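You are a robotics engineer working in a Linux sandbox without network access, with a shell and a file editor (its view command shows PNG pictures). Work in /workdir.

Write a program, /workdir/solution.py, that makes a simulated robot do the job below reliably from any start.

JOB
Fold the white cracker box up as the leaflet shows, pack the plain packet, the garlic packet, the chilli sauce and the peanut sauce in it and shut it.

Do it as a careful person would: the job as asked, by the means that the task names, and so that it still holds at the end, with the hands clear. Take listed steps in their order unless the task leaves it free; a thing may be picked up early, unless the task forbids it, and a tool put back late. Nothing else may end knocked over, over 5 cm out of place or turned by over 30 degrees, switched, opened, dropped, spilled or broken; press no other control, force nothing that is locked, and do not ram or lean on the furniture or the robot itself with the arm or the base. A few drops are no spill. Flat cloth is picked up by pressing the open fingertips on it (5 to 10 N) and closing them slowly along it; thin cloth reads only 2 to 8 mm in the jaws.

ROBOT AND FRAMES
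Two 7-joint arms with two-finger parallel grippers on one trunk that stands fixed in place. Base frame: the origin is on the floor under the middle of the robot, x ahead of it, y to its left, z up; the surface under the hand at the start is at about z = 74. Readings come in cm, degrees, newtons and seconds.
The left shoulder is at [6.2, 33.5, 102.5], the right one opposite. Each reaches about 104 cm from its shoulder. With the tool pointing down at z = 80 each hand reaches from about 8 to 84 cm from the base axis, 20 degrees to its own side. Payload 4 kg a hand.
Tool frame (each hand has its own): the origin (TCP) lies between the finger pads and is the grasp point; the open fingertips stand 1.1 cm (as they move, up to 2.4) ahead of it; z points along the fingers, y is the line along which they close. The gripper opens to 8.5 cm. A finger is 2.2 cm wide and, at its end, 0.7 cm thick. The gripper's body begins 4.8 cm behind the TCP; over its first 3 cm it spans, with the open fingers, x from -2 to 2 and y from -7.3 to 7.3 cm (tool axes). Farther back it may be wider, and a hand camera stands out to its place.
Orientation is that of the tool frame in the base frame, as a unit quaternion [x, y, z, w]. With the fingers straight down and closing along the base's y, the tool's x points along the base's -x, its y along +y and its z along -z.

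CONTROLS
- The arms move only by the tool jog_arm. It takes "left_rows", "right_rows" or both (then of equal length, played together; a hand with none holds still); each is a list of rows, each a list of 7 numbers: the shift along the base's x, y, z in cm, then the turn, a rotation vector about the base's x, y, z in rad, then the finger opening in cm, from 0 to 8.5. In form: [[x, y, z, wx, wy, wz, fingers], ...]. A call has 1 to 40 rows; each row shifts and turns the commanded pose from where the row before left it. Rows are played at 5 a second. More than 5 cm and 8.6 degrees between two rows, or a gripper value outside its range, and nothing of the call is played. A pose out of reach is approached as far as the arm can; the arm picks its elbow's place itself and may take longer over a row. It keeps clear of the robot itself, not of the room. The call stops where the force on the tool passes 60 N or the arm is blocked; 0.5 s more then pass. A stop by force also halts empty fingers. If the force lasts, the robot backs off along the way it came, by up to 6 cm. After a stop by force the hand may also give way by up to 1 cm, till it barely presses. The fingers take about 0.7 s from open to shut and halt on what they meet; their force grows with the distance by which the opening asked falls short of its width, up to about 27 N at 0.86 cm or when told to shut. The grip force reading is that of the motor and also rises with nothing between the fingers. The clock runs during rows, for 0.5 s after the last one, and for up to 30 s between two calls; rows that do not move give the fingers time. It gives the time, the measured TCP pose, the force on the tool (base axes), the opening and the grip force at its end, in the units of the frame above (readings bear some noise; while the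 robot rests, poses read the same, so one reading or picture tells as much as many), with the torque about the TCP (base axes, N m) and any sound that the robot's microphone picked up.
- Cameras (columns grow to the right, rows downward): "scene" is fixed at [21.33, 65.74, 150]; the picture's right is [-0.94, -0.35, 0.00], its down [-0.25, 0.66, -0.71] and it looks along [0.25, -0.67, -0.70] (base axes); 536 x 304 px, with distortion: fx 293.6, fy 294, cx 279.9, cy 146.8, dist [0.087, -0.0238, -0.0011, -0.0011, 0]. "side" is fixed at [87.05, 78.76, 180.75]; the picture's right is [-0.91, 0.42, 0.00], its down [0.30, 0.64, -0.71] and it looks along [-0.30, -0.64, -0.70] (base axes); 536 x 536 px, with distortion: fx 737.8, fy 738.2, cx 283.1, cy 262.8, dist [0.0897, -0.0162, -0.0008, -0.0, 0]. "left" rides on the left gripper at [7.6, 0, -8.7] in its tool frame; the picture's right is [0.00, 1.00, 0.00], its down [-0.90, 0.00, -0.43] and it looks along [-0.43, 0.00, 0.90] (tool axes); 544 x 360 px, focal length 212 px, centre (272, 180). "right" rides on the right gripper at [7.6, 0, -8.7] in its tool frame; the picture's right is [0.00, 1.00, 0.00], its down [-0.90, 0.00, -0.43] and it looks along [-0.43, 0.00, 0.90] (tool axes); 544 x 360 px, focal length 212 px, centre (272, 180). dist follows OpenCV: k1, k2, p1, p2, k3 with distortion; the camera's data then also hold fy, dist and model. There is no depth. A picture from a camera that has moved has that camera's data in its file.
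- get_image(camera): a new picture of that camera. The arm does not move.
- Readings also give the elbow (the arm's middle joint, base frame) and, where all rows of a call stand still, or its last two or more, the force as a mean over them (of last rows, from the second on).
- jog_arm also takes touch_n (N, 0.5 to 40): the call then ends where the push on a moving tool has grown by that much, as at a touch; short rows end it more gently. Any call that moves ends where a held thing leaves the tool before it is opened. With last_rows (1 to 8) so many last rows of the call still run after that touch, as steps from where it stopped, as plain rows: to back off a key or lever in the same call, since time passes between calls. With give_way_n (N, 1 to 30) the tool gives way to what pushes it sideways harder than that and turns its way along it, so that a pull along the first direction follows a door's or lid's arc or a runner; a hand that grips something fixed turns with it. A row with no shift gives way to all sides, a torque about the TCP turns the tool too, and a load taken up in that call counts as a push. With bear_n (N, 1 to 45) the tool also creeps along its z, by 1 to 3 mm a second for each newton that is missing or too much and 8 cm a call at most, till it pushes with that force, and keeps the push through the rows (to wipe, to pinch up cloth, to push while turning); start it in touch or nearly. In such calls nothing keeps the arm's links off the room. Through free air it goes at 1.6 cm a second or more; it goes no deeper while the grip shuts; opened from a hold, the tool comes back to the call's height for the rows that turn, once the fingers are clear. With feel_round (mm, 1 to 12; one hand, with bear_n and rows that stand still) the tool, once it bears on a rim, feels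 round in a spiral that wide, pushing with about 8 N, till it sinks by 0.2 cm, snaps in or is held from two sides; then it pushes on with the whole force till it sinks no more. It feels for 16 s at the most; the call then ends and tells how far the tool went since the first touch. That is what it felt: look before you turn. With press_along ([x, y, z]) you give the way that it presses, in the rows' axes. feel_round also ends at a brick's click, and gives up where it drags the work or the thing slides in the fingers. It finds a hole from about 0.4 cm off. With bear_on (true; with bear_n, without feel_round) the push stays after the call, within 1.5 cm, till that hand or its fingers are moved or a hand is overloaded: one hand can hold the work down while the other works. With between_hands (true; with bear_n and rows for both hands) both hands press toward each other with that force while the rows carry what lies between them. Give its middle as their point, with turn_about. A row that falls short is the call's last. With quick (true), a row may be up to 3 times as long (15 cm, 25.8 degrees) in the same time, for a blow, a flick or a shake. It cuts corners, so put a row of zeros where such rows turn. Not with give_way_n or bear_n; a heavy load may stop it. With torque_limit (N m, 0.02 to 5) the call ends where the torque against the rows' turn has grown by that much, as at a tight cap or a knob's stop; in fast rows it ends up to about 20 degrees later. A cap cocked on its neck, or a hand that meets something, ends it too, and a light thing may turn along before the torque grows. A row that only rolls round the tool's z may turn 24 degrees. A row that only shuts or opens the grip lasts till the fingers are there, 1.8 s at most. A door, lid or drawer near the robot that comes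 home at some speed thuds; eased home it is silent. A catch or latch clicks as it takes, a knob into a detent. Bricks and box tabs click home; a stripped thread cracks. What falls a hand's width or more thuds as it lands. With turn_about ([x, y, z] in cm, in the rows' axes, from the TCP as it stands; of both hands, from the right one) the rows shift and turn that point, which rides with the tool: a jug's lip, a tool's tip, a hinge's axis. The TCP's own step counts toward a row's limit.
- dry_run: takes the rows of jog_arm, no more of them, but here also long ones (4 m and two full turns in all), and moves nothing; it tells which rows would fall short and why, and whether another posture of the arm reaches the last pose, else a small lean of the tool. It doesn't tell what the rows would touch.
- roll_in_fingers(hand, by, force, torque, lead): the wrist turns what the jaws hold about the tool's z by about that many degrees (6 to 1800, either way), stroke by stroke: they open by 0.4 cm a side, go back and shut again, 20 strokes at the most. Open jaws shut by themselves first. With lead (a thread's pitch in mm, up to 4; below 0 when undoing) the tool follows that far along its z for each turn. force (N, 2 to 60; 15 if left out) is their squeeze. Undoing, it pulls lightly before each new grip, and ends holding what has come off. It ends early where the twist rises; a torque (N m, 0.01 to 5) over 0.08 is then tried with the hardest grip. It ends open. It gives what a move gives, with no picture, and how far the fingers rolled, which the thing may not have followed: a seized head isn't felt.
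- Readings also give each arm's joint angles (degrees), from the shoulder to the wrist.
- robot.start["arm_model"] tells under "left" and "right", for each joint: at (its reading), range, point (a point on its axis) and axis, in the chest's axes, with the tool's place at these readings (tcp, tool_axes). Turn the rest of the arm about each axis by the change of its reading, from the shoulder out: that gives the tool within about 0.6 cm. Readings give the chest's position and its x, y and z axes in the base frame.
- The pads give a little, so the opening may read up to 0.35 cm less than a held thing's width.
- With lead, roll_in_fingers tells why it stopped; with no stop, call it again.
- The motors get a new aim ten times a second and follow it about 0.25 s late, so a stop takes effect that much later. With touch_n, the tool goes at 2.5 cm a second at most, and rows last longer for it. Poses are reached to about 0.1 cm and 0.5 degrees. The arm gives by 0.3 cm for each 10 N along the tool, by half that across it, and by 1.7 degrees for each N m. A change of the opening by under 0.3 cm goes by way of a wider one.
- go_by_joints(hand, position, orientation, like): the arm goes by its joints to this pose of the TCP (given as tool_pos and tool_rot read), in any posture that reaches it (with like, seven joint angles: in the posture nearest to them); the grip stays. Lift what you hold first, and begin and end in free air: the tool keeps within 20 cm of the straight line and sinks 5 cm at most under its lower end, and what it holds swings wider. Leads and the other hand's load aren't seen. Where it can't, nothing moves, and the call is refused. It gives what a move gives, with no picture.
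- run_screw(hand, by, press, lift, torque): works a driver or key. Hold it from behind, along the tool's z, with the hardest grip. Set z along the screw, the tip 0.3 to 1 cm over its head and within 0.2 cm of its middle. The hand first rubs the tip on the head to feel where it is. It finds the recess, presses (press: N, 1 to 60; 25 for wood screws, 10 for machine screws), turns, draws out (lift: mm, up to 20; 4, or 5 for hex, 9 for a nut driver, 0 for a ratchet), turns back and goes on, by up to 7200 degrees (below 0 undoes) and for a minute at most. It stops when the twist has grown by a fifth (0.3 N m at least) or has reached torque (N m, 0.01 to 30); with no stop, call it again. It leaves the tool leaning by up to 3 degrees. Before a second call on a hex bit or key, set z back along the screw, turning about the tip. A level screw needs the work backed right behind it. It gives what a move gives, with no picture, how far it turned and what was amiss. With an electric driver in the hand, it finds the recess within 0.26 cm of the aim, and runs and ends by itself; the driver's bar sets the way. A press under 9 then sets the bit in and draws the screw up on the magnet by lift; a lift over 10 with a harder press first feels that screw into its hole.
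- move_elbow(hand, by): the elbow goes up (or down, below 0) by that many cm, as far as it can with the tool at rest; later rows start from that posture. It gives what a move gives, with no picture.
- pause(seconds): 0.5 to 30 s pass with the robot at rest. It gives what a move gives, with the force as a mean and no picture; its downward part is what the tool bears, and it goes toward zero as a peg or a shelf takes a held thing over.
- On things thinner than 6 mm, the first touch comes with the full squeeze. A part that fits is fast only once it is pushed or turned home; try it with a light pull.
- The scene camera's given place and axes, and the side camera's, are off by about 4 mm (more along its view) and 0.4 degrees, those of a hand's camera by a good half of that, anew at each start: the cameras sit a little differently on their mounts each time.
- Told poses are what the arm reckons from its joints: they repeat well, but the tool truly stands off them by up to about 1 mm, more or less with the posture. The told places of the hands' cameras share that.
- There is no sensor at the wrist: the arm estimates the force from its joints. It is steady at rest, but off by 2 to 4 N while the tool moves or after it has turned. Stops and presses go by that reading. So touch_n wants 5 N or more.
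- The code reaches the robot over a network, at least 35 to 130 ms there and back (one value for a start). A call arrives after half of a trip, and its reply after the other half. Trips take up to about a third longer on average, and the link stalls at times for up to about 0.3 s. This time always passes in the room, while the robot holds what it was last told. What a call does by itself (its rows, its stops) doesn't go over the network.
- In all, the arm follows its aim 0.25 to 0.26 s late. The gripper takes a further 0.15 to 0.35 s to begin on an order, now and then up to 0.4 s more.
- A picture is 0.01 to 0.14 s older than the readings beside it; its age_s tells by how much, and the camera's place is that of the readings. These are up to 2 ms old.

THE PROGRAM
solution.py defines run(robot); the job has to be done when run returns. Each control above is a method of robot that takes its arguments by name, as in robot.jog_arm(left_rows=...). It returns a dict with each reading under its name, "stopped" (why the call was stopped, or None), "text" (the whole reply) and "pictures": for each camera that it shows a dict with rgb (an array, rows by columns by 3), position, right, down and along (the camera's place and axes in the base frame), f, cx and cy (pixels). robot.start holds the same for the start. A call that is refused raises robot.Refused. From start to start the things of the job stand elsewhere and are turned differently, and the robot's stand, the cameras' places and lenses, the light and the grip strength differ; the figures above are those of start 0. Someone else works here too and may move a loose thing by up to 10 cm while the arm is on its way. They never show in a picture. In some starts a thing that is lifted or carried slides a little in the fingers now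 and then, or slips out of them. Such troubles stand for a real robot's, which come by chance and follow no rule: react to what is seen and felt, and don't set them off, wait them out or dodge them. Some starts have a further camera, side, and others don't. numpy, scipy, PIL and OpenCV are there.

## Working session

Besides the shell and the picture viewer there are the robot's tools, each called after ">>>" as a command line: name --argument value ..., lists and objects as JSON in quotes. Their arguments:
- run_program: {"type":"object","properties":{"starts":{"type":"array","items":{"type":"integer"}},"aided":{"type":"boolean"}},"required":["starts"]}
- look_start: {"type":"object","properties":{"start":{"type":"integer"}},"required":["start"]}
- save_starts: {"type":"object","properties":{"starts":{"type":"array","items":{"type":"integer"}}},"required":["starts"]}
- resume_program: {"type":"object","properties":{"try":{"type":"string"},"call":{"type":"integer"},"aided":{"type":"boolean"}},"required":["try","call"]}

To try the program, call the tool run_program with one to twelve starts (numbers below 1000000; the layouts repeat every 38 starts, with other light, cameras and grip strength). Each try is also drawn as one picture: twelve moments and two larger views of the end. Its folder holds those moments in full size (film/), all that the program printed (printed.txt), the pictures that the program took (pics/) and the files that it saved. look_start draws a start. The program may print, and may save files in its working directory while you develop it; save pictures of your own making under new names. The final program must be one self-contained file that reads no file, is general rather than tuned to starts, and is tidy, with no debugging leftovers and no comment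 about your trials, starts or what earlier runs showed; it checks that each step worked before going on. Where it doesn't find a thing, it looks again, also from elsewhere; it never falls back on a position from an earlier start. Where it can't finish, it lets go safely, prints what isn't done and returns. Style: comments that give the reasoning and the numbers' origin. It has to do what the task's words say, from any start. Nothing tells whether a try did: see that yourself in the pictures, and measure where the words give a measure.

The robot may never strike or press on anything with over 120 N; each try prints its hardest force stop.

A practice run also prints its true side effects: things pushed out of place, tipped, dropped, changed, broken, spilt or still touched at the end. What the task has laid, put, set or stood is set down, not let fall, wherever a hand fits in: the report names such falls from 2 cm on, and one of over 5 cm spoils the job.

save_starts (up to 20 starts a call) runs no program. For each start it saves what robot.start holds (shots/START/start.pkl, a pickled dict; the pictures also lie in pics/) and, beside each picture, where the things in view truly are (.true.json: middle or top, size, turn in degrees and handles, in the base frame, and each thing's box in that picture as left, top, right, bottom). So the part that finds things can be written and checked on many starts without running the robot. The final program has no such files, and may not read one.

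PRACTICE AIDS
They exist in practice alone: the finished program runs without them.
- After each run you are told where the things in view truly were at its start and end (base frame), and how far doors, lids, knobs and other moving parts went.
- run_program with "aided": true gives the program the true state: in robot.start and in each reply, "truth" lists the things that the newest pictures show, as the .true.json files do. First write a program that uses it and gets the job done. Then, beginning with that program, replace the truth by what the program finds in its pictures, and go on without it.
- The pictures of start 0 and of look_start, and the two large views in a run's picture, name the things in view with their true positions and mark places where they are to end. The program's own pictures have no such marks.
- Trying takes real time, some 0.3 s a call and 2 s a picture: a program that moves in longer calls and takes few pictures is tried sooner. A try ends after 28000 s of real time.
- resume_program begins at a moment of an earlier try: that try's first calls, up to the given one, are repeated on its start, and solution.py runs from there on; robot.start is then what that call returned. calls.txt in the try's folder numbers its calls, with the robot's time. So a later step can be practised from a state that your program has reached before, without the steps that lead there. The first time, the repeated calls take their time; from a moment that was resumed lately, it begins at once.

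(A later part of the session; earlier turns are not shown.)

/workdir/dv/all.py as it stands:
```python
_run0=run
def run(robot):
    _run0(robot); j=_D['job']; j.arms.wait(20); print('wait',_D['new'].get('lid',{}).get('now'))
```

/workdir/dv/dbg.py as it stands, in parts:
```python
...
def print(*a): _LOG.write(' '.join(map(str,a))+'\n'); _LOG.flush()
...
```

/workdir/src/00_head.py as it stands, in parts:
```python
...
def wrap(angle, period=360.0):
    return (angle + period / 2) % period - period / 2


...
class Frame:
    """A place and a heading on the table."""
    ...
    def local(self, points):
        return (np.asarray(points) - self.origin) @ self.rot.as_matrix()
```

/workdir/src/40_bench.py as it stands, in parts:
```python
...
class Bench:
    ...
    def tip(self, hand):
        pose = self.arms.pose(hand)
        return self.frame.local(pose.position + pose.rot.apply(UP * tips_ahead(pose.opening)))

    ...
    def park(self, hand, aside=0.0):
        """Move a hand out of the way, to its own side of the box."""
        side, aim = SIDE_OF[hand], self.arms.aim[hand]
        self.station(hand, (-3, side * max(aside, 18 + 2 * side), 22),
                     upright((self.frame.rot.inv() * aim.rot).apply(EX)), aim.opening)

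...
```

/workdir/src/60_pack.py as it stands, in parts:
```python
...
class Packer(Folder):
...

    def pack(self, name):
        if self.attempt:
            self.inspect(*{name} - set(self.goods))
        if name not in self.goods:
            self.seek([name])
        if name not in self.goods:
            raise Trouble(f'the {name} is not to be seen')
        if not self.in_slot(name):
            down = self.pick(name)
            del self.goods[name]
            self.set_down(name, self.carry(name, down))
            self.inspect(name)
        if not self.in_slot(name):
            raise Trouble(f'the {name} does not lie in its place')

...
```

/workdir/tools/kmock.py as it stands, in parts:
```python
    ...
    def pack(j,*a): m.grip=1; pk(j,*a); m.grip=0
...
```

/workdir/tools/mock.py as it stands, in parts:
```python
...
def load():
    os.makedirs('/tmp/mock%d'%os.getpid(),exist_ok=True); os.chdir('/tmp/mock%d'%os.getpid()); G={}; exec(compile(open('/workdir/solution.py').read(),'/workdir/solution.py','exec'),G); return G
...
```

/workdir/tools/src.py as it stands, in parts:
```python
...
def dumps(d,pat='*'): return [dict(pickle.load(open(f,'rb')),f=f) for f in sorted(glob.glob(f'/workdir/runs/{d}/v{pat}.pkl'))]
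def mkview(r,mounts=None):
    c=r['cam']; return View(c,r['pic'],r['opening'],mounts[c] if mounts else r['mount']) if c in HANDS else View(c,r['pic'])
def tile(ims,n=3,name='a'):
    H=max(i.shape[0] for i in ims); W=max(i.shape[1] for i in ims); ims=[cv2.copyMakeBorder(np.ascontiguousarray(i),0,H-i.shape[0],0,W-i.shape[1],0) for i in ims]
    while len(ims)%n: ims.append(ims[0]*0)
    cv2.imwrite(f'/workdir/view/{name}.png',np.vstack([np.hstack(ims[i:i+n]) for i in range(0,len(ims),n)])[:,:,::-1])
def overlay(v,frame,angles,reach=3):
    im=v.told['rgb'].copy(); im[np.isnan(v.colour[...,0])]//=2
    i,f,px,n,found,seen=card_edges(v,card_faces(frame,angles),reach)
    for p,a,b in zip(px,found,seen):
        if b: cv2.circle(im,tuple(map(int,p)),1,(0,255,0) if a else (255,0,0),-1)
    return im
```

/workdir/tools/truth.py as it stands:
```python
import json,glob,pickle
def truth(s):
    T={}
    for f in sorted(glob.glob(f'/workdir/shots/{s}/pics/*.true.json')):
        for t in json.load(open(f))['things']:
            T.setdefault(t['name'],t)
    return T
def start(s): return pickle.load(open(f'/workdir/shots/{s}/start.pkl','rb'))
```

```bash
cd /workdir && export OMP_NUM_THREADS=1 OPENBLAS_NUM_THREADS=1 && python3 - <<'E'
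s=open('src/60_pack.py').read()
s=s.replace("""    def pack(self, name):
        if self.attempt:
""","""    def pack(self, name):
        if self.tip('left')[1] < 25:
            self.park('left', 28)
        if self.attempt:
""")
open('src/60_pack.py','w').write(s)
E
./build all.py; time python3 tools/kmock.py 0 33 12 21 2>&1 | tail -20; ls runs | tail -8; ls runs/049* | head -30
```

```text
0 t553 c262 apart2.7@33 wall4.3@127 lim9@78l[52,30,-2,136,4,15,119] miss0@314 end-49.5@0 | 42,2,9 -> 40,1,4 ; 40,1,4 -> 42,-15,8 
33 t549 c263 apart2.7@33 wall3.4@257 lim0@11r[74,21,75,97,-21,78,-175] miss0@315 end-49.5@0 | 64,-1,-3 -> 50,-2,0 ; 50,-2,0 -> 52,-4,4 
12 t556 c261 apart2.7@32 wall9@254 lim1@225l[57,62,16,26,-4,116,31] miss0@313 end-59.5@0 | 59,-14,-27 -> 49,-8,8 ; 49,-8,8 -> 51,-16,4 
21 t543 c255 apart2.7@34 wall5.9@275 lim12@87l[10,16,-6,133,-66,22,-72] miss0@305 end-49.5@0 | 45,3,27 -> 46,2,27 ; 45,3,27 -> 49,-5,0 
045_start0
046_start0
046_start33
047_start0
047_start33
048_start33
049_start0
050_start0
calls.txt
film
film.png
log.txt
pics
printed.txt
s_pack.pkl
solution.py
v264_right.pkl
v266_right.pkl
v276_right.pkl
v279_right.pkl
v281_right.pkl
v291_right.pkl
v293_right.pkl
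v295_right.pkl
v305_right.pkl
v308_right.pkl
v310_right.pkl
v320_right.pkl
v325_right.pkl
v344_right.pkl
real	0m20.080s
user	0m35.710s
sys	0m0.389s
```

```bash
cd /workdir && cat > tools/sm.py <<'E'
"""compact summary of runs: python3 tools/sm.py 051 [-v]"""
import sys,glob,re,os
for pre in [a for a in sys.argv[1:] if a[0]!='-']:
  for d in sorted(glob.glob(f'/workdir/runs/{pre}*'),key=lambda d:(d.split('_start')[0],int(d.split('_start')[1]))):
    f=d+'/log.txt'
    if not os.path.exists(f): print(os.path.basename(d),'|',open(d+'/printed.txt').read()[-600:].replace('\n',' | ')); continue
    L=open(f).read().split('\n'); done=[l for l in L if ' == ' in l]
    ang={}
    for l in L:
        for k,v in re.findall(r'\b([A-Z]{2,3})=(-?\d+)',l): ang[k]=v
    print(os.path.basename(d),'last:',' '.join(done[-1].split()[:5]) if done else None,'|',' '.join(f'{k}{v}' for k,v in ang.items() if k in('LS','RS','FW','IW','BW','LID','LW','RW','FL')),'|',[l for l in L if l.startswith('wait')])
    for l in L:
        if re.search(r'FAIL|Could not|CRASH|GAVE|Not done|Error|REFUSED|File "',l) or ('TEXT' in l and re.search('stop|thud|short',l)): print('   ',l.strip()[:150])
E
python3 tools/sm.py 047
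```

```text
047_start0 last: None | LS90 RS90 FW90 IW85 RW102 LW90 FL85 LID92 | ['wait 92.2', 'wait 92.2']
047_start33 last: None | LS75 RS86 FW38 | []
    TEXT 145 stopped in row 3 (right hand): the held thing left the tool; the commanded pose is now the measured one -2,1,2 -3,0,4
    GAVE UP a move of the right hand ended early: stopped in row 3 (right hand): the held thing left the tool; t
```

>>> run_program --starts '[33,12,21]' --aided true

```text
start 33: the program ran to its end; ended at 745 s after 368 calls; force stops 0; side effects: none; picture: runs/051_start33/film.png
truly, at the start (base frame, cm): white cracker box middle [63.6, -1.2, 74.1], turned -4.0 degrees; plain packet middle [58.3, -31.1, 75.7], turned 25.0 degrees; white cracker box inside top [63.6, -1.0, 74.3], turned -4.0 degrees; garlic packet middle [70.8, -42.7, 75.7], turned 38.0 degrees; chilli sauce middle [73.8, -32.2, 75.7], turned -125.0 degrees; peanut sauce middle [76.2, -22.9, 75.7], turned 109.0 degrees; white cracker box left back ear middle [52.3, 10.1, 74.1], turned to 0.0 degrees (shut 90.0, open 0.0); white cracker box left side middle [51.6, -0.4, 74.1], turned to 0.0 degrees (shut 90.0, open 0.0); white cracker box left lid wing middle [54.0, 20.5, 74.1], turned to 0.0 degrees (shut 90.0, open 0.0); white cracker box back wall middle [64.3, 9.4, 74.1], turned to -0.0 degrees (shut 90.0, open 0.0); white cracker box left front ear middle [50.9, -11.1, 74.1], turned to -0.0 degrees (shut 90.0, open 0.0); white cracker box inner wall middle [62.5, -17.2, 74.1], turned to 0.0 degrees (shut 90.0, open 0.0); white cracker box lid middle [65.0, 19.4, 74.1], turned to 0.0 degrees (shut 90.0, open 0.0); slotted post middle [48.5, 39.2, 82.0], turned -90.0 degrees;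 white cracker box wall top middle [62.7, -14.5, 74.1], turned to -0.0 degrees (shut 90.0, open 0.0); white cracker box front wall middle [62.9, -11.7, 74.1], turned to -0.0 degrees (shut 90.0, open 0.0)
truly, at the end (base frame, cm): white cracker box middle [48.9, -2.6, 74.1], turned 4.0 degrees; white cracker box inside top [48.9, -2.4, 74.3], turned 4.0 degrees; garlic packet middle [46.2, -5.4, 76.0], turned 5.0 degrees; chilli sauce middle [53.8, 1.5, 76.0], turned -120.0 degrees; peanut sauce middle [54.4, -5.0, 76.0], turned 113.0 degrees; white cracker box wall top middle [49.5, -10.4, 79.0], turned to 89.9 degrees (shut 90.0, open 0.0); white cracker box lid flap middle [49.4, -9.6, 77.5], turned to 88.5 degrees (shut 90.0, open 0.0); white cracker box front wall middle [49.5, -10.7, 76.6], turned to 89.4 degrees (shut 90.0, open 0.0); white cracker box inner wall middle [49.5, -10.0, 76.6], turned to 89.3 degrees (shut 90.0, open 0.0); white cracker box lid middle [48.8, -1.8, 79.2], turned to 90.8 degrees (shut 90.0, open 0.0); white cracker box left front ear middle [42.8, -10.9, 76.5], turned to 89.6 degrees (shut 90.0, open 0.0); white cracker box right front ear middle [56.2, -9.9, 76.5], turned to 89.6 degrees (shut 90.0, open 0.0); white cracker box back wall middle [48.2, 5.7, 76.6], turned to 87.3 degrees (shut 90.0, open 0.0); white cracker box right lid wing middle [57.7, -1.5, 77.4], turned to 100.9 degrees (shut 90.0, open 0.0); white cracker box left lid wing middle [40.0, -2.9, 77.4], turned to 98.5 degrees (shut 90.0, open 0.0); white cracker box left back ear middle [41.4, 4.7, 76.5], turned to 89.7 degrees (shut 90.0, open 0.0)
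truly, parts that move: white cracker box left back ear turns from 90 (shut) to 0 (open) degrees: 0 at the start, -78.9 to 162.2 on the way, 89.7 at the end; white cracker box left side turns from 90 (shut) to 0 (open) degrees: 0 at the start, 0 to 161.3 on the way, 90.2 at the end; white cracker box left lid wing turns from 90 (shut) to 0 (open) degrees: 0 at the start, -2.5 to 172 on the way, 98.5 at the end; white cracker box back wall turns from 90 (shut) to 0 (open) degrees: -0 at the start, -0.3 to 90.5 on the way, 87.3 at the end; white cracker box left front ear turns from 90 (shut) to 0 (open) degrees: -0 at the start, -78.9 to 143.3 on the way, 89.6 at the end; white cracker box inner wall turns from 90 (shut) to 0 (open) degrees: 0 at the start, -0.2 to 108.8 on the way, 89.3 at the end; white cracker box lid turns from 90 (shut) to 0 (open) degrees: 0 at the start, -3.9 to 91.8 on the way, 90.8 at the end; white cracker box wall top turns from 90 (shut) to 0 (open) degrees: -0 at the start, -0 to 98.4 on the way, 89.9 at the end

start 12: the program ran to its end; ended at 286 s after 138 calls; force stops 0; side effects: none; picture: runs/051_start12/film.png
truly, at the start (base frame, cm): white cracker box middle [58.5, -13.2, 74.1], turned -28.0 degrees; plain packet middle [74.4, -34.4, 75.7], turned 90.0 degrees; white cracker box inside top [58.6, -13.1, 74.3], turned -28.0 degrees; garlic packet middle [68.0, -46.0, 75.7], turned 140.0 degrees; chilli sauce middle [56.4, -43.5, 75.7], turned -22.0 degrees; peanut sauce middle [45.2, -39.9, 75.7], turned -159.0 degrees; white cracker box left side middle [47.9, -7.6, 74.1], turned to 0.0 degrees (shut 90.0, open 0.0); white cracker box left front ear middle [42.9, -17.1, 74.1], turned to -0.0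 degrees (shut 90.0, open 0.0); white cracker box left back ear middle [52.8, 1.7, 74.1], turned to 0.0 degrees (shut 90.0, open 0.0); white cracker box front wall middle [53.6, -22.6, 74.1], turned to -0.0 degrees (shut 90.0, open 0.0); white cracker box inner wall middle [51.0, -27.4, 74.1], turned to 0.0 degrees (shut 90.0, open 0.0); white cracker box wall top middle [52.3, -25.0, 74.1], turned to -0.0 degrees (shut 90.0, open 0.0); white cracker box left lid wing middle [58.5, 10.4, 74.1], turned to 0.0 degrees (shut 90.0, open 0.0); white cracker box back wall middle [63.5, -3.9, 74.1], turned to -0.0 degrees (shut 90.0, open 0.0); slotted post middle [48.5, 29.2, 82.0], turned -90.0 degrees; white cracker box lid middle [68.2, 5.0, 74.1], turned to 0.0 degrees (shut 90.0, open 0.0)
truly, at the end (base frame, cm): white cracker box middle [48.4, -12.0, 74.1], turned 4.0 degrees; plain packet middle [74.4, -34.4, 75.7], turned 90.0 degrees; white cracker box inside top [48.4, -11.8, 74.3], turned 4.0 degrees; garlic packet middle [68.0, -46.0, 75.7], turned 140.0 degrees; chilli sauce middle [56.4, -43.5, 75.7], turned -22.0 degrees; peanut sauce middle [45.2, -39.9, 75.7], turned -159.0 degrees; white cracker box front wall middle [49.1, -22.6, 74.2], turned to 0.1 degrees (shut 90.0, open 0.0); white cracker box left side middle [38.6, -12.7, 76.6], turned to 85.5 degrees (shut 90.0, open 0.0); white cracker box wall top middle [49.3, -25.3, 74.2], turned to -0.0 degrees (shut 90.0, open 0.0); white cracker box right side middle [58.3, -11.3, 76.6], turned to 83.2 degrees (shut 90.0, open 0.0); white cracker box left front ear middle [37.3, -22.7, 76.4], turned to -42.7 degrees (shut 90.0, open 0.0); white cracker box right front ear middle [61.0, -21.1, 76.3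], turned to -42.7 degrees (shut 90.0, open 0.0); white cracker box inner wall middle [49.5, -28.0, 74.2], turned to -0.0 degrees (shut 90.0, open 0.0); white cracker box left back ear middle [40.8, -4.7, 76.7], turned to 90.6 degrees (shut 90.0, open 0.0); white cracker box right back ear middle [55.1, -3.6, 76.8], turned to 88.5 degrees (shut 90.0, open 0.0); white cracker box back wall middle [47.7, -1.4, 74.2], turned to 0.1 degrees (shut 90.0, open 0.0)
truly, parts that move: white cracker box left side turns from 90 (shut) to 0 (open) degrees: 0 at the start, 0 to 161.2 on the way, 85.5 at the end; white cracker box left front ear turns from 90 (shut) to 0 (open) degrees: -0 at the start, -78.9 to 0.1 on the way, -42.7 at the end; white cracker box left back ear turns from 90 (shut) to 0 (open) degrees: 0 at the start, -78.9 to 156.6 on the way, 90.6 at the end; white cracker box front wall turns from 90 (shut) to 0 (open) degrees: -0 at the start, -0 to 0.3 on the way, 0.1 at the end; white cracker box inner wall turns from 90 (shut) to 0 (open) degrees: 0 at the start, 0 to 0 on the way, -0 at the end; white cracker box wall top turns from 90 (shut) to 0 (open) degrees: -0 at the start, -0 to -0 on the way, -0 at the end; white cracker box left lid wing turns from 90 (shut) to 0 (open) degrees: 0 at the start, 0 to 0 on the way, 0 at the end; white cracker box back wall turns from 90 (shut) to 0 (open) degrees: -0 at the start, -0.4 to 0.2 on the way, 0.1 at the end

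start 21: the program ran to its end; ended at 761 s after 371 calls; force stops 0; side effects: none; picture: runs/051_start21/film.png
truly, at the start (base frame, cm): white cracker box middle [45.3, 3.3, 74.1], turned 27.0 degrees; plain packet middle [39.3, -21.4, 75.7], turned 100.0 degrees; white cracker box inside top [45.2, 3.5, 74.3], turned 27.0 degrees; garlic packet middle [53.8, -23.9, 75.7], turned -128.0 degrees; chilli sauce middle [55.1, -36.2, 75.7], turned -131.0 degrees; peanut sauce middle [37.9, -40.2, 75.7], turned 64.0 degrees; white cracker box left side middle [34.5, -2.2, 74.1], turned to 0.0 degrees (shut 90.0, open 0.0); white cracker box left back ear middle [29.7, 7.2, 74.1], turned to 0.0 degrees (shut 90.0, open 0.0); white cracker box back wall middle [40.4, 12.8, 74.1], turned to -0.0 degrees (shut 90.0, open 0.0); white cracker box left front ear middle [39.4, -11.7, 74.1], turned to -0.0 degrees (shut 90.0, open 0.0); white cracker box front wall middle [50.1, -6.1, 74.1], turned to -0.0 degrees (shut 90.0, open 0.0); white cracker box wall top middle [51.3, -8.5, 74.1], turned to -0.0 degrees (shut 90.0, open 0.0); white cracker box inner wall middle [52.5, -10.9, 74.1], turned to -0.0 degrees (shut 90.0, open 0.0); white cracker box left lid wing middle [25.9, 16.9, 74.1], turned to 0.0 degrees (shut 90.0, open 0.0); white cracker box right side middle [56.0, 8.8, 74.1], turned to 0.0 degrees (shut 90.0, open 0.0); white cracker box lid middle [35.8, 21.7, 74.1], turned to -0.0 degrees (shut 90.0, open 0.0)
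truly, at the end (base frame, cm): white cracker box middle [42.8, -8.3, 74.1], turned -14.0 degrees; plain packet middle [41.1, -3.8, 76.0], turned 166.0 degrees; white cracker box inside top [42.8, -8.1, 74.3], turned -14.0 degrees; garlic packet middle [39.5, -10.3, 76.0], turned 166.0 degrees; chilli sauce middle [48.7, -6.0, 76.0], turned -131.0 degrees; peanut sauce middle [46.9, -12.4, 76.0], turned -11.0 degrees; white cracker box wall top middle [40.9, -15.9, 78.9], turned to 93.0 degrees (shut 90.0, open 0.0); white cracker box lid flap middle [41.1, -15.1, 77.0], turned to 87.0 degrees (shut 90.0, open 0.0); white cracker box front wall middle [40.8, -16.2, 76.6], turned to 89.4 degrees (shut 90.0, open 0.0); white cracker box inner wall middle [41.0, -15.5, 76.6], turned to 86.2 degrees (shut 90.0, open 0.0); white cracker box lid middle [43.0, -7.6, 78.9], turned to 92.6 degrees (shut 90.0, open 0.0); white cracker box left front ear middle [34.4, -14.2, 76.5], turned to 89.6 degrees (shut 90.0, open 0.0); white cracker box right front ear middle [47.4, -17.5, 76.5], turned to 89.6 degrees (shut 90.0, open 0.0); white cracker box back wall middle [44.8, -0.3, 76.6], turned to 87.4 degrees (shut 90.0, open 0.0); white cracker box left back ear middle [38.0, 1.0, 76.5], turned to 89.5 degrees (shut 90.0, open 0.0); white cracker box left lid wing middle [34.3, -5.7, 77.1], turned to 99.3 degrees (shut 90.0, open 0.0)
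truly, parts that move: white cracker box left side turns from 90 (shut) to 0 (open) degrees: 0 at the start, 0 to 161.4 on the way, 90.4 at the end; white cracker box left back ear turns from 90 (shut) to 0 (open) degrees: 0 at the start, -78.9 to 155.7 on the way, 89.5 at the end; white cracker box back wall turns from 90 (shut) to 0 (open) degrees: -0 at the start, -0.2 to 90.5 on the way, 87.4 at the end; white cracker box left front ear turns from 90 (shut) to 0 (open) degrees: -0 at the start, -78.9 to 145.5 on the way, 89.6 at the end; white cracker box front wall turns from 90 (shut) to 0 (open) degrees: -0 at the start, -0 to 91.2 on the way, 89.4 at the end; white cracker box wall top turns from 90 (shut) to 0 (open) degrees: -0 at the start, -0 to 97.9 on the way, 93 at the end; white cracker box inner wall turns from 90 (shut) to 0 (open) degrees: -0 at the start, -1.5 to 107.7 on the way, 86.2 at the end; white cracker box left lid wing turns from 90 (shut) to 0 (open) degrees: 0 at the start, 0 to 172 on the way, 99.3 at the end
```

```bash
cd /workdir; python3 tools/sm.py 051; tail -12 runs/051_start12/log.txt | cut -c1-170
```

```text
051_start12 last: 94 == 4 fold_ear t=184 | LS86 RS84 | ['wait None']
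    100 FAIL 5 e(-0.2,0.1,-0.1)
    Could not fold the far back ear in: the ear is not in.
    103 FAIL 5 e(0.1,0.9,0.2)
    Could not fold the far back ear in: the right hand fell short of its place.
    118 FAIL 5 e(-0.1,-0.0,-0.2)
    Could not fold the far back ear in: the ear is not in.
    121 FAIL 5 e(0.2,0.9,0.1)
    Could not fold the far back ear in: the right hand fell short of its place.
    136 FAIL 5 e(-0.2,0.0,-0.1)
    Could not fold the far back ear in: the ear is not in.
    Not done: fold the far back ear in; fold the near front ear in; fold the far front ear in; raise the front wall; roll the front wall over and lock it;
051_start21 last: 370 == 20 shut t=740 | LS91 RS91 FW90 IW85 RW102 LW101 FL87 BW87 LID93 | ['wait 92.6']
    TEXT 136 stopped in row 3 (right hand): the held thing left the tool; the commanded pose is now the measured one 0,1,0 3,1,-2
    208 FAIL 12 e(-0.3,0.1,-0.2)
    Could not fold the near wing up: the panel does not stand up.
    211 FAIL 12 e(1.2,1.1,-1.1)
    Could not fold the near wing up: the right hand fell short of its place.
    282 FAIL 15 e(-0.1,0.2,0.0)
    Could not pack the plain packet: the plain packet has been moved.
    TEXT 293 stopped in row 13 (right hand): the force on the tool changed by as much as was asked; the commanded pose now  1,1,-2 0,2,2
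051_start33 last: 367 == 20 shut t=724 | LS90 RS90 FW90 IW90 RW102 LW98 FL88 BW87 LID91 | ['wait 90.8']
    TEXT 145 stopped in row 3 (right hand): the held thing left the tool; the commanded pose is now the measured one -2,1,1 -2,2,3
    257 FAIL 14 e(-0.1,0.1,0.0)
    Could not raise the back wall and the lid: the back wall did not come up.
    TEXT 302 stopped in row 13 (right hand): the force on the tool changed by as much as was asked; the commanded pose now  -0,1,-2 1,-1,1
    TEXT 341 stopped in row 9 (right hand): the force on the tool changed by as much as was asked; the commanded pose now l -0,1,-2 -0,2,1
    341 FAIL 19 e(-0.1,-0.2,-0.1)
    Could not check the goods: a finger met something beside the plain packet.
118 FAIL 5 e(-0.1,-0.0,-0.2) 
Could not fold the far back ear in: the ear is not in.
121 FAIL 5 e(0.2,0.9,0.1) 
Could not fold the far back ear in: the right hand fell short of its place.
124 look r e(-0.2,0.0,-0.0) 88/138  
129 pin r(-0.0,-3.1,0.7) F(-1,1,43) 
130 look l e(-0.1,0.0,-0.1) 155/212  
136 look l e(-0.2,0.0,-0.1) 148/208  
136 FAIL 5 e(-0.2,0.0,-0.1) 
Could not fold the far back ear in: the ear is not in.
Not done: fold the far back ear in; fold the near front ear in; fold the far front ear in; raise the front wall; roll the front wall over and lock it; slide the box clear
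wait None
```

```bash
cd /workdir && grep -v "TEXT.*\(went\|touch\|push\)" runs/051_start33/log.txt | sed -n '/== 7/,$p' | cut -c1-150
```

```text
127 == 7 fold_ear t=262 e(-0.1,-0.1,-0.2) 
130 look r e(-0.1,-0.1,-0.1) 49/67  
135 lift_edge e(-0.2,-0.1,-0.4) WT=16
142 look r e(-0.1,-0.1,-0.2) 99/133 FW~40 FW=36
142 == 8 raise_front t=294 e(-0.1,-0.1,-0.2) 
  TEXT 145 stopped in row 3 (right hand): the held thing left the tool; the commanded pose is now the measured one -2,1,1 -2,2,3
149 roll_front e(-0.1,-0.2,-0.2) LS=90 RS=90 LFE=90 RFE=90 FW=90 WT=98 IW=58
  TEXT 155 heard: click, click
156 seat_front e(-0.1,-0.1,-0.2) WT=89 IW=90
157 == 9 lock_front t=323 e(0.2,-0.4,0.1) 
157 best_place 50,-2,3 -> 51,-3,3 
157 == 10 place_for_lid t=323 e(0.2,-0.4,0.1) 
164 look r e(-0.1,-0.1,0.1) 101/117  
169 pin r(0.3,15.1,0.8) F(-11,2,43) 
170 look l e(-0.1,-0.1,-0.3) 116/173  
175 lift_edge e(-0.2,-0.1,-0.3) RW=41
179 fold_over e(-0.2,-0.1,-0.3) RW=102
182 look l e(-0.1,-0.1,-0.1) 111/168 RW~101 
182 == 11 fold_wing t=382 e(-0.1,-0.1,-0.1) 
189 look r e(-0.2,-0.0,-0.1) 95/110  
194 pin r(-0.1,15.0,0.8) F(6,0,40) 
195 look l e(-0.3,-0.1,-0.6) 104/193  
200 lift_edge e(-0.2,-0.1,0.6) LW=19
204 fold_over e(-0.1,-0.1,0.6) LW=101
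208 look l e(-0.2,0.0,-0.2) 107/193 LW~100 
208 == 12 fold_wing t=429 e(-0.2,0.0,-0.2) 
216 look r e(-0.2,-0.1,-0.3) 84/104  
221 pin r(0.2,15.0,0.8) F(-4,-10,42) 
222 look l e(0.1,-0.1,0.3) 60/89  
227 lift_edge e(0.1,-0.1,0.7) FL=25
231 fold_over e(0.1,-0.1,0.2) FL=85
234 look l e(-0.0,0.6,0.0) 67/91 FL~96 
234 == 13 fold_flap t=479 e(-0.0,0.6,0.0) 
241 look r e(-0.1,-0.1,-0.6) 98/136  
246 pin r(3.0,-7.1,5.6) F(-3,1,32) 
247 look l e(-0.1,-0.0,-0.2) 53/111  
257 look l e(-0.1,0.1,0.0) 72/116 BW~22 BW=24
257 FAIL 14 e(-0.1,0.1,0.0) 
Could not raise the back wall and the lid: the back wall did not come up.
261 look r e(-0.1,-0.1,-0.5) 100/130  LW=98
265 pin r(3.1,-7.0,5.6) F(-3,-1,30) 
266 look l e(-0.0,-0.0,0.1) 79/110  
275 look l e(-0.1,-0.1,0.1) 76/114 BW~23 
275 == 14 raise_lid t=550 e(-0.1,-0.1,0.1) 
276 plan_grip plain packet z(0.00,0.00,-1.00) cam(0.9,0.4,0.0) down(1.0,0.0,0.0) 
280 notice True pl err(-0.1,-0.1,0) true in box(7.2,-29.2,1.7,21) 
282 notice True pl err(-0.2,-0.1,-1) true in box(7.2,-29.2,1.7,21) 
285 pick g=4.93 25N 
286 carry g=4.93 pl? 
289 set_down e(-0.0,-0.1,0.1) 
292 look r e(-0.1,-0.2,-0.0) 87/130  
292 == 15 pack t=583 e(-0.1,-0.2,-0.0) 
292 plan_grip garlic packet z(-0.05,-0.22,-0.98) cam(0.8,0.6,-0.2) down(1.0,0.0,-0.2) 
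295 notice True ga err(-0.1,-0.1,-0) true in box(18.8,-41.8,1.7,34) 
297 notice True ga err(-0.1,-0.1,0) true in box(18.8,-41.8,1.7,34) 
300 pick g=5.15 25N 
301 carry g=5.15 ga? 
  TEXT 302 stopped in row 13 (right hand): the force on the tool changed by as much as was asked; the commanded pose now  -0,1,-2 1,-1,1
304 set_down e(-0.1,-0.2,-0.0) 
307 look r e(-0.1,-0.2,0.0) 92/129  
307 == 16 pack t=610 e(-0.1,-0.2,0.0) 
307 plan_grip chilli sauce z(0.00,0.00,-1.00) cam(1.0,0.0,0.0) down(1.0,0.0,0.0) 
309 notice True ch err(-0.1,-0.1) true in box(22.6,-31.5,1.7) 
311 notice True ch err(-0.1,-0.0) true in box(22.6,-31.5,1.7) 
314 pick g=4.72 27N 
315 carry g=4.72 ch? 
318 set_down e(-0.1,-0.2,-0.0) 
321 look r e(-0.1,-0.2,0.0) 89/130  
321 == 17 pack t=637 e(-0.1,-0.2,0.0) 
321 plan_grip peanut sauce z(0.17,0.00,-0.98) cam(1.0,0.0,0.2) down(1.0,0.0,0.2) 
323 notice True pe err(-0.2,-0.1) true in box(25.7,-22.5,1.7) 
325 notice True pe err(-0.2,-0.1) true in box(25.7,-22.5,1.7) 
328 pick g=4.72 26N 
329 carry g=4.72 pe? 
332 set_down e(-0.1,-0.2,0.0) 
335 look r e(-0.1,-0.2,-0.1) 97/130  
335 == 18 pack t=661 e(-0.1,-0.2,-0.1) 
335 plan_grip plain packet z(0.00,0.00,-1.00) cam(1.0,0.1,0.0) down(1.0,0.0,0.0) 
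337 notice True pl err(-0.4,-0.1,-0) true in box(-2.6,4.3,2.0,-0) 
339 notice True pl err(-0.5,-0.1,-1) true in box(-2.6,4.3,2.0,-0) 
  TEXT 341 stopped in row 9 (right hand): the force on the tool changed by as much as was asked; the commanded pose now l -0,1,-2 -0,2,1
341 FAIL 19 e(-0.1,-0.2,-0.1) 
Could not check the goods: a finger met something beside the plain packet.
342 == 19 check_goods t=670 e(-0.1,-0.2,-0.1) 
348 look r e(0.1,-0.1,0.2) 61/89  
352 pin r(-0.0,-8.2,5.0) F(0,0,23) 
367 look r e(-0.1,-0.1,-0.2) 72/88 LID~92 BW=87 LID=91 FL=88
367 == 20 shut t=724 e(-0.1,-0.1,-0.2) 
The box is folded, packed and shut.
wait 90.8
```

View /workdir/runs/051_start21/film.png

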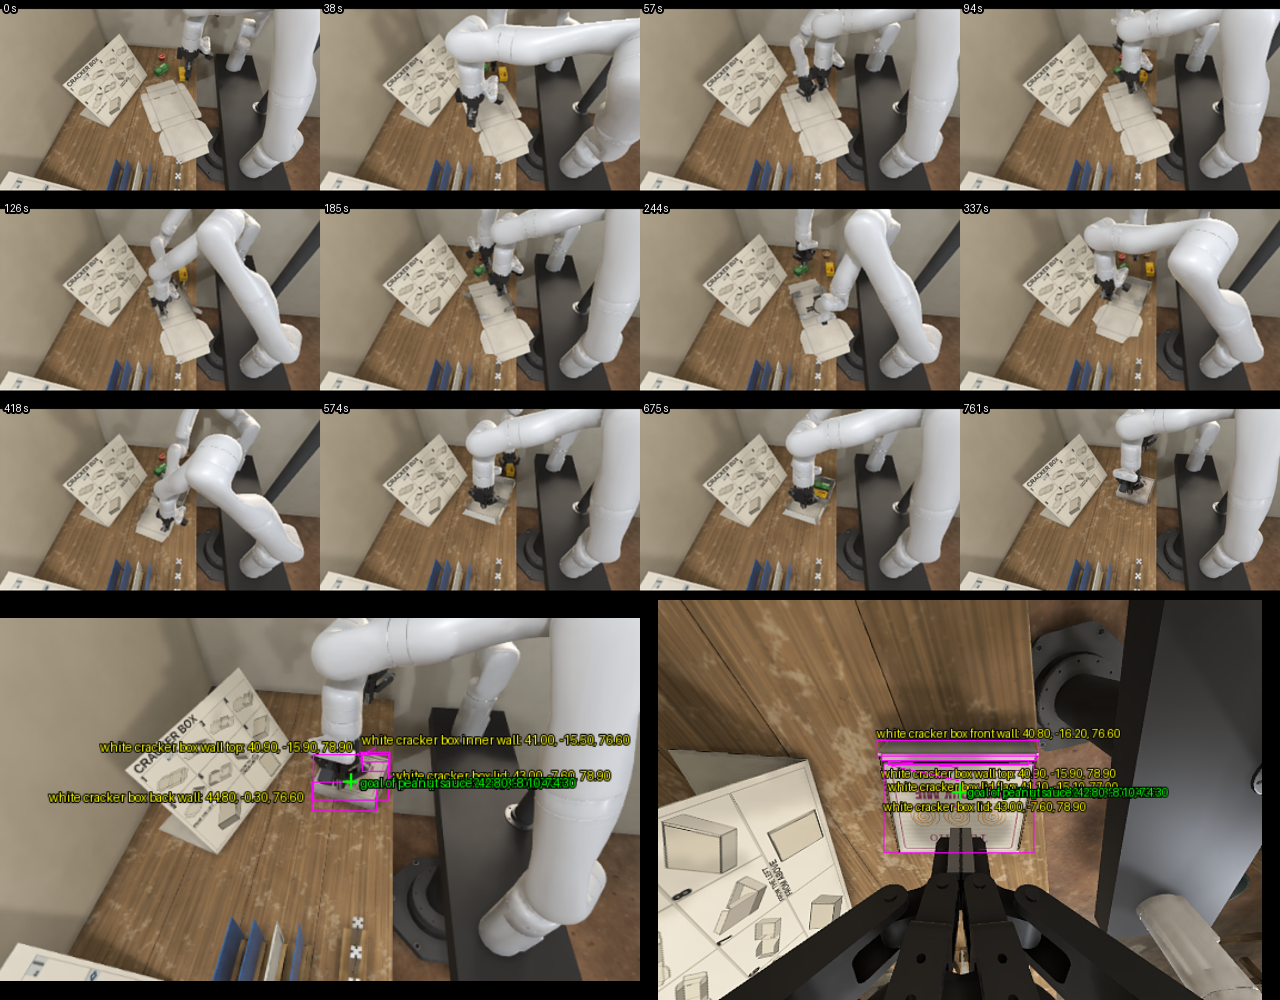

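```bash
cd /workdir && cat tools/src.py dv/fine.py; grep -v "TEXT" runs/051_start21/log.txt | sed -n '/== 11/,/== 15/p' | cut -c1-150; sed -n 1,200p runs/051_start12/calls.txt | sed -n '99,104p' | cut -c1-200
```

```text
import glob,sys
sys.path.insert(0,'/workdir/tools')
exec(''.join(open(f).read() for f in sorted(glob.glob('/workdir/src/*.py'))))
from truth import truth,start
np.set_printoptions(precision=2,suppress=True,linewidth=200)
def truepose(T):
    b=T['white cracker box']; p={k.replace('white cracker box ',''):np.array(v['pivot'][:2]) for k,v in T.items() if 'pivot' in v}
    yaw=b['yaw']
    if 'inner wall' in p and 'lid' in p: d=p['lid']-p['inner wall']; yaw=np.degrees(np.arctan2(d[1],d[0]))-90
    return vec(*b['centre'][:2],yaw)
import pickle
def dumps(d,pat='*'): return [dict(pickle.load(open(f,'rb')),f=f) for f in sorted(glob.glob(f'/workdir/runs/{d}/v{pat}.pkl'))]
def mkview(r,mounts=None):
    c=r['cam']; return View(c,r['pic'],r['opening'],mounts[c] if mounts else r['mount']) if c in HANDS else View(c,r['pic'])
def tile(ims,n=3,name='a'):
    H=max(i.shape[0] for i in ims); W=max(i.shape[1] for i in ims); ims=[cv2.copyMakeBorder(np.ascontiguousarray(i),0,H-i.shape[0],0,W-i.shape[1],0) for i in ims]
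    while len(ims)%n: ims.append(ims[0]*0)
    cv2.imwrite(f'/workdir/view/{name}.png',np.vstack([np.hstack(ims[i:i+n]) for i in range(0,len(ims),n)])[:,:,::-1])
def overlay(v,frame,angles,reach=3):
    im=v.told['rgb'].copy(); im[np.isnan(v.colour[...,0])]//=2
    i,f,px,n,found,seen=card_edges(v,card_faces(frame,angles),reach)
    for p,a,b in zip(px,found,seen):
        if b: cv2.circle(im,tuple(map(int,p)),1,(0,255,0) if a else (255,0,0),-1)
    return im
def fine(j,n=2):
    old=Arms.jog
    def jog(self,hand,*p,**k):
        if len(p)<=n or k: r=old(self,hand,*p,**k); show(j,hand); return r
        for i in range(0,len(p),n): r=old(self,hand,*p[i:i+n]); show(j,hand)
        return r
    Arms.jog=jog
def show(j,hand): print('  ',_hand(j,hand),f"g{j.arms.pose(hand).opening:.1f}",'oF',_f(j.frame.rot.inv().apply(j.arms.force(HANDS[hand=='left'])),0),_err(j),'tilt',_D['new'].get('white cracker box',{}).get('tilt'),_changes())
183 == 11 fold_wing t=377 e(-0.2,0.1,0.1) 
190 look r e(-0.2,0.1,-0.1) 102/110  
195 pin r(-0.1,15.0,0.8) F(12,3,41) 
196 look l e(-0.3,0.1,-0.5) 106/193  
201 lift_edge e(-0.3,0.0,0.1) LW=26
205 fold_over e(-0.2,0.0,0.1) LW=101
208 look l e(-0.3,0.1,-0.2) 103/202 LW~85 
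208 FAIL 12 e(-0.3,0.1,-0.2) 
Could not fold the near wing up: the panel does not stand up.
211 FAIL 12 e(1.2,1.1,-1.1) 
Could not fold the near wing up: the right hand fell short of its place.
215 look r e(-0.1,0.1,-0.1) 74/104  
220 pin r(-0.1,15.0,0.8) F(11,2,44) 
221 look l e(-0.1,0.1,-0.4) 112/183  
222 look l e(-0.2,0.1,-0.4) 106/184 LW~87 
226 fold_over e(-0.2,0.1,-0.1) 
230 look l e(-0.1,0.0,0.8) 112/202 LW~87 
230 == 12 fold_wing t=463 e(-0.1,0.0,0.8) 
238 look r e(-0.2,0.1,-0.1) 78/104  
243 pin r(0.0,14.9,0.7) F(-0,-11,42) 
244 look l e(-0.0,0.1,0.3) 58/89  
249 lift_edge e(-0.0,0.1,0.3) FL=28
253 fold_over e(-0.0,0.1,0.2) FL=83
256 look l e(0.1,0.8,-0.0) 69/91 FL~93 
256 == 13 fold_flap t=514 e(0.1,0.8,-0.0) 
263 look r e(-0.1,-0.1,-0.4) 109/142  
267 pin r(2.9,-6.8,5.5) F(3,0,31) 
268 look l e(-0.0,-0.0,-0.1) 66/104  
278 look l e(-0.1,0.2,0.0) 85/108 BW~22 BW=24
278 == 14 raise_lid t=553 e(-0.1,0.2,0.0) 
279 plan_grip plain packet z(0.00,0.00,-1.00) cam(0.2,-1.0,0.0) down(1.0,0.0,0.0) 
282 notice True pl err(-0.1,-0.0,-1) true in box(-3.2,-19.5,1.7,-70) 
282 FAIL 15 e(-0.1,0.2,0.0) 
Could not pack the plain packet: the plain packet has been moved.
284 look r e(-0.3,-0.1,-0.3) 101/130  
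284 plan_grip plain packet z(-0.14,-0.01,-0.99) cam(0.1,-1.0,0.0) down(1.0,0.0,0.0) 
286 notice True pl err(-0.2,-0.1,0) true in box(-3.2,-19.5,1.7,-70) 
288 notice True pl err(-0.2,0.1,-0) true in box(-3.2,-19.5,1.7,-70) 
291 pick g=5.12 34N 
292 carry g=5.12 pl? 
295 set_down e(-0.3,-0.1,-0.3) 
299 look r e(-0.3,-0.1,-0.3) 89/129  
299 == 15 pack t=592 e(-0.3,-0.1,-0.3) 
99 197.6 s jog_arm
100 197.7 s get_image
101 199.7 s jog_arm
102 200.7 s jog_arm
103 202.1 s jog_arm
104 203.7 s jog_arm
```

```bash
cd /workdir && export OMP_NUM_THREADS=1 OPENBLAS_NUM_THREADS=1 && cat > /tmp/t.py <<'E'
exec(open('/workdir/tools/src.py').read())
last=None
for r in dumps('051_start21'):
    t=r['T'].get('plain packet'); p=np.r_[t['centre'][:2],t['yaw']]
    if last is None or np.abs(p-last).max()>.3: print(r['f'][-16:],p,'box',r['frame'], 'live' if 'plain packet' in r['truth'] else '')
    last=p
ims=[]
r=dumps('051_start12','100*')[0]; v=mkview(r); ims.append(overlay(v,Frame(*r['frame']),r['angles']))
r=dumps('051_start33','335*')[0]; v=mkview(r); ims.append(v.told['rgb'])
S=pickle.load(open('/workdir/runs/051_start33/s_18.pkl','rb')); F=Frame(*S['frame'])
for n,g in S['goods'].items(): print(n,F.local((*g[:2],0))[:2],wrap(g[2]-F.yaw,180))
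tile(ims,2)
E
python3 /tmp/t.py
```

```text
21/v006_left.pkl [ 39.3 -21.4 100. ] box [45.  3. 27.] live
1/v112_right.pkl [ 35.  -26.3  96. ] box [44.05  2.38 25.83] live
1/v299_right.pkl [ 41.  -4. 166.] box [ 42.5   -8.34 -14.38] live
plain packet [-3.02  4.64] 0.742387461414296
garlic packet [-3.05 -2.41] -1.6890748906743056
chilli sauce [5.27 3.81] -4.3707426715367035
peanut sauce [ 5.31 -2.71] -4.3707426715367035
```

View /workdir/view/a.png

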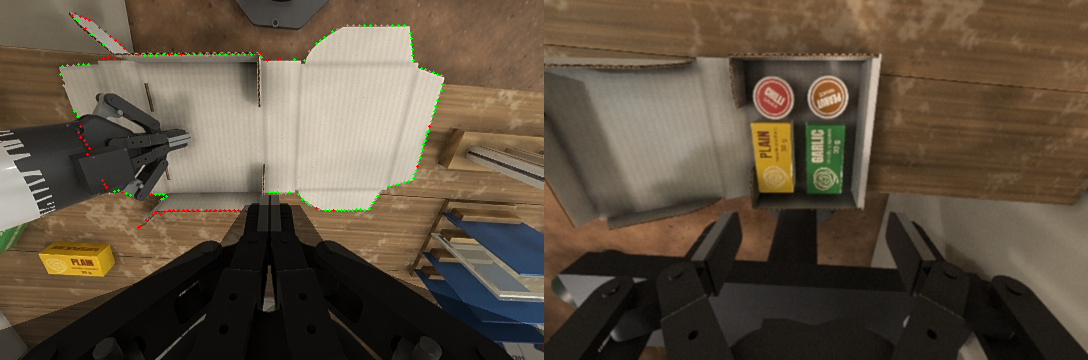

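```bash
cd /workdir && export OMP_NUM_THREADS=1 OPENBLAS_NUM_THREADS=1 && cat > /tmp/t.py <<'E'
exec(open('/workdir/tools/src.py').read())
for r in dumps('051_start21')[:34]:
    t=r['truth'].get('plain packet')
    if t: print(r['f'][-14:-4],t['centre'][:2],end='; ')
E
python3 /tmp/t.py; grep " == " runs/051_start21/log.txt | head -9 | cut -c1-30 | tr '\n' ';'; ls runs/051_start21/film
```

```text
/v006_left [39.3, -21.4]; /v009_left [39.3, -21.4]; /v012_left [39.3, -21.4]; v015_right [39.3, -21.4]; v018_right [39.3, -21.4]; v019_scene [39.3, -21.4]; v021_right [39.3, -21.4]; v026_right [39.3, -21.4]; /v032_left [39.3, -21.4]; /v044_left [39.3, -21.4]; v050_right [39.3, -21.4]; /v056_left [39.3, -21.4]; /v068_left [39.3, -21.4]; v074_right [39.3, -21.4]; /v080_left [39.3, -21.4]; /v087_left [39.3, -21.4]; /v093_left [39.3, -21.4]; /v100_left [39.3, -21.4]; v106_right [39.3, -21.4]; v112_right [35.0, -26.3]; v118_right [35.0, -26.3]; v121_right [35.0, -26.3]; v133_right [35.0, -26.3]; v154_right [35.0, -26.3]; v160_right [35.0, -26.3]; v165_right [35.0, -26.3]; /v171_left [35.0, -26.3]; /v183_left [35.0, -26.3]; v190_right [35.0, -26.3]; /v196_left [35.0, -26.3]; /v208_left [35.0, -26.3]; v215_right [35.0, -26.3]; /v221_left [35.0, -26.3]; /v222_left [35.0, -26.3]; 21 == 0 survey t=42 e(-0.2,0.1;44 == 1 fold_side t=88 e(-0.2,;44 == 2 place_for_walls t=88 e;68 == 3 fold_side t=132 e(-0.2;87 == 4 fold_ear t=164 e(-0.2,;93 == 5 fold_ear t=178 e(-0.2,;112 == 6 fold_ear t=223 e(-0.1;118 == 7 fold_ear t=238 e(-0.1;133 == 8 raise_front t=271 e(-;00_0s.png
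01_38s.png
02_57s.png
03_94s.png
04_126s.png
05_185s.png
06_244s.png
07_337s.png
08_418s.png
09_574s.png
10_675s.png
11_761s.png
```

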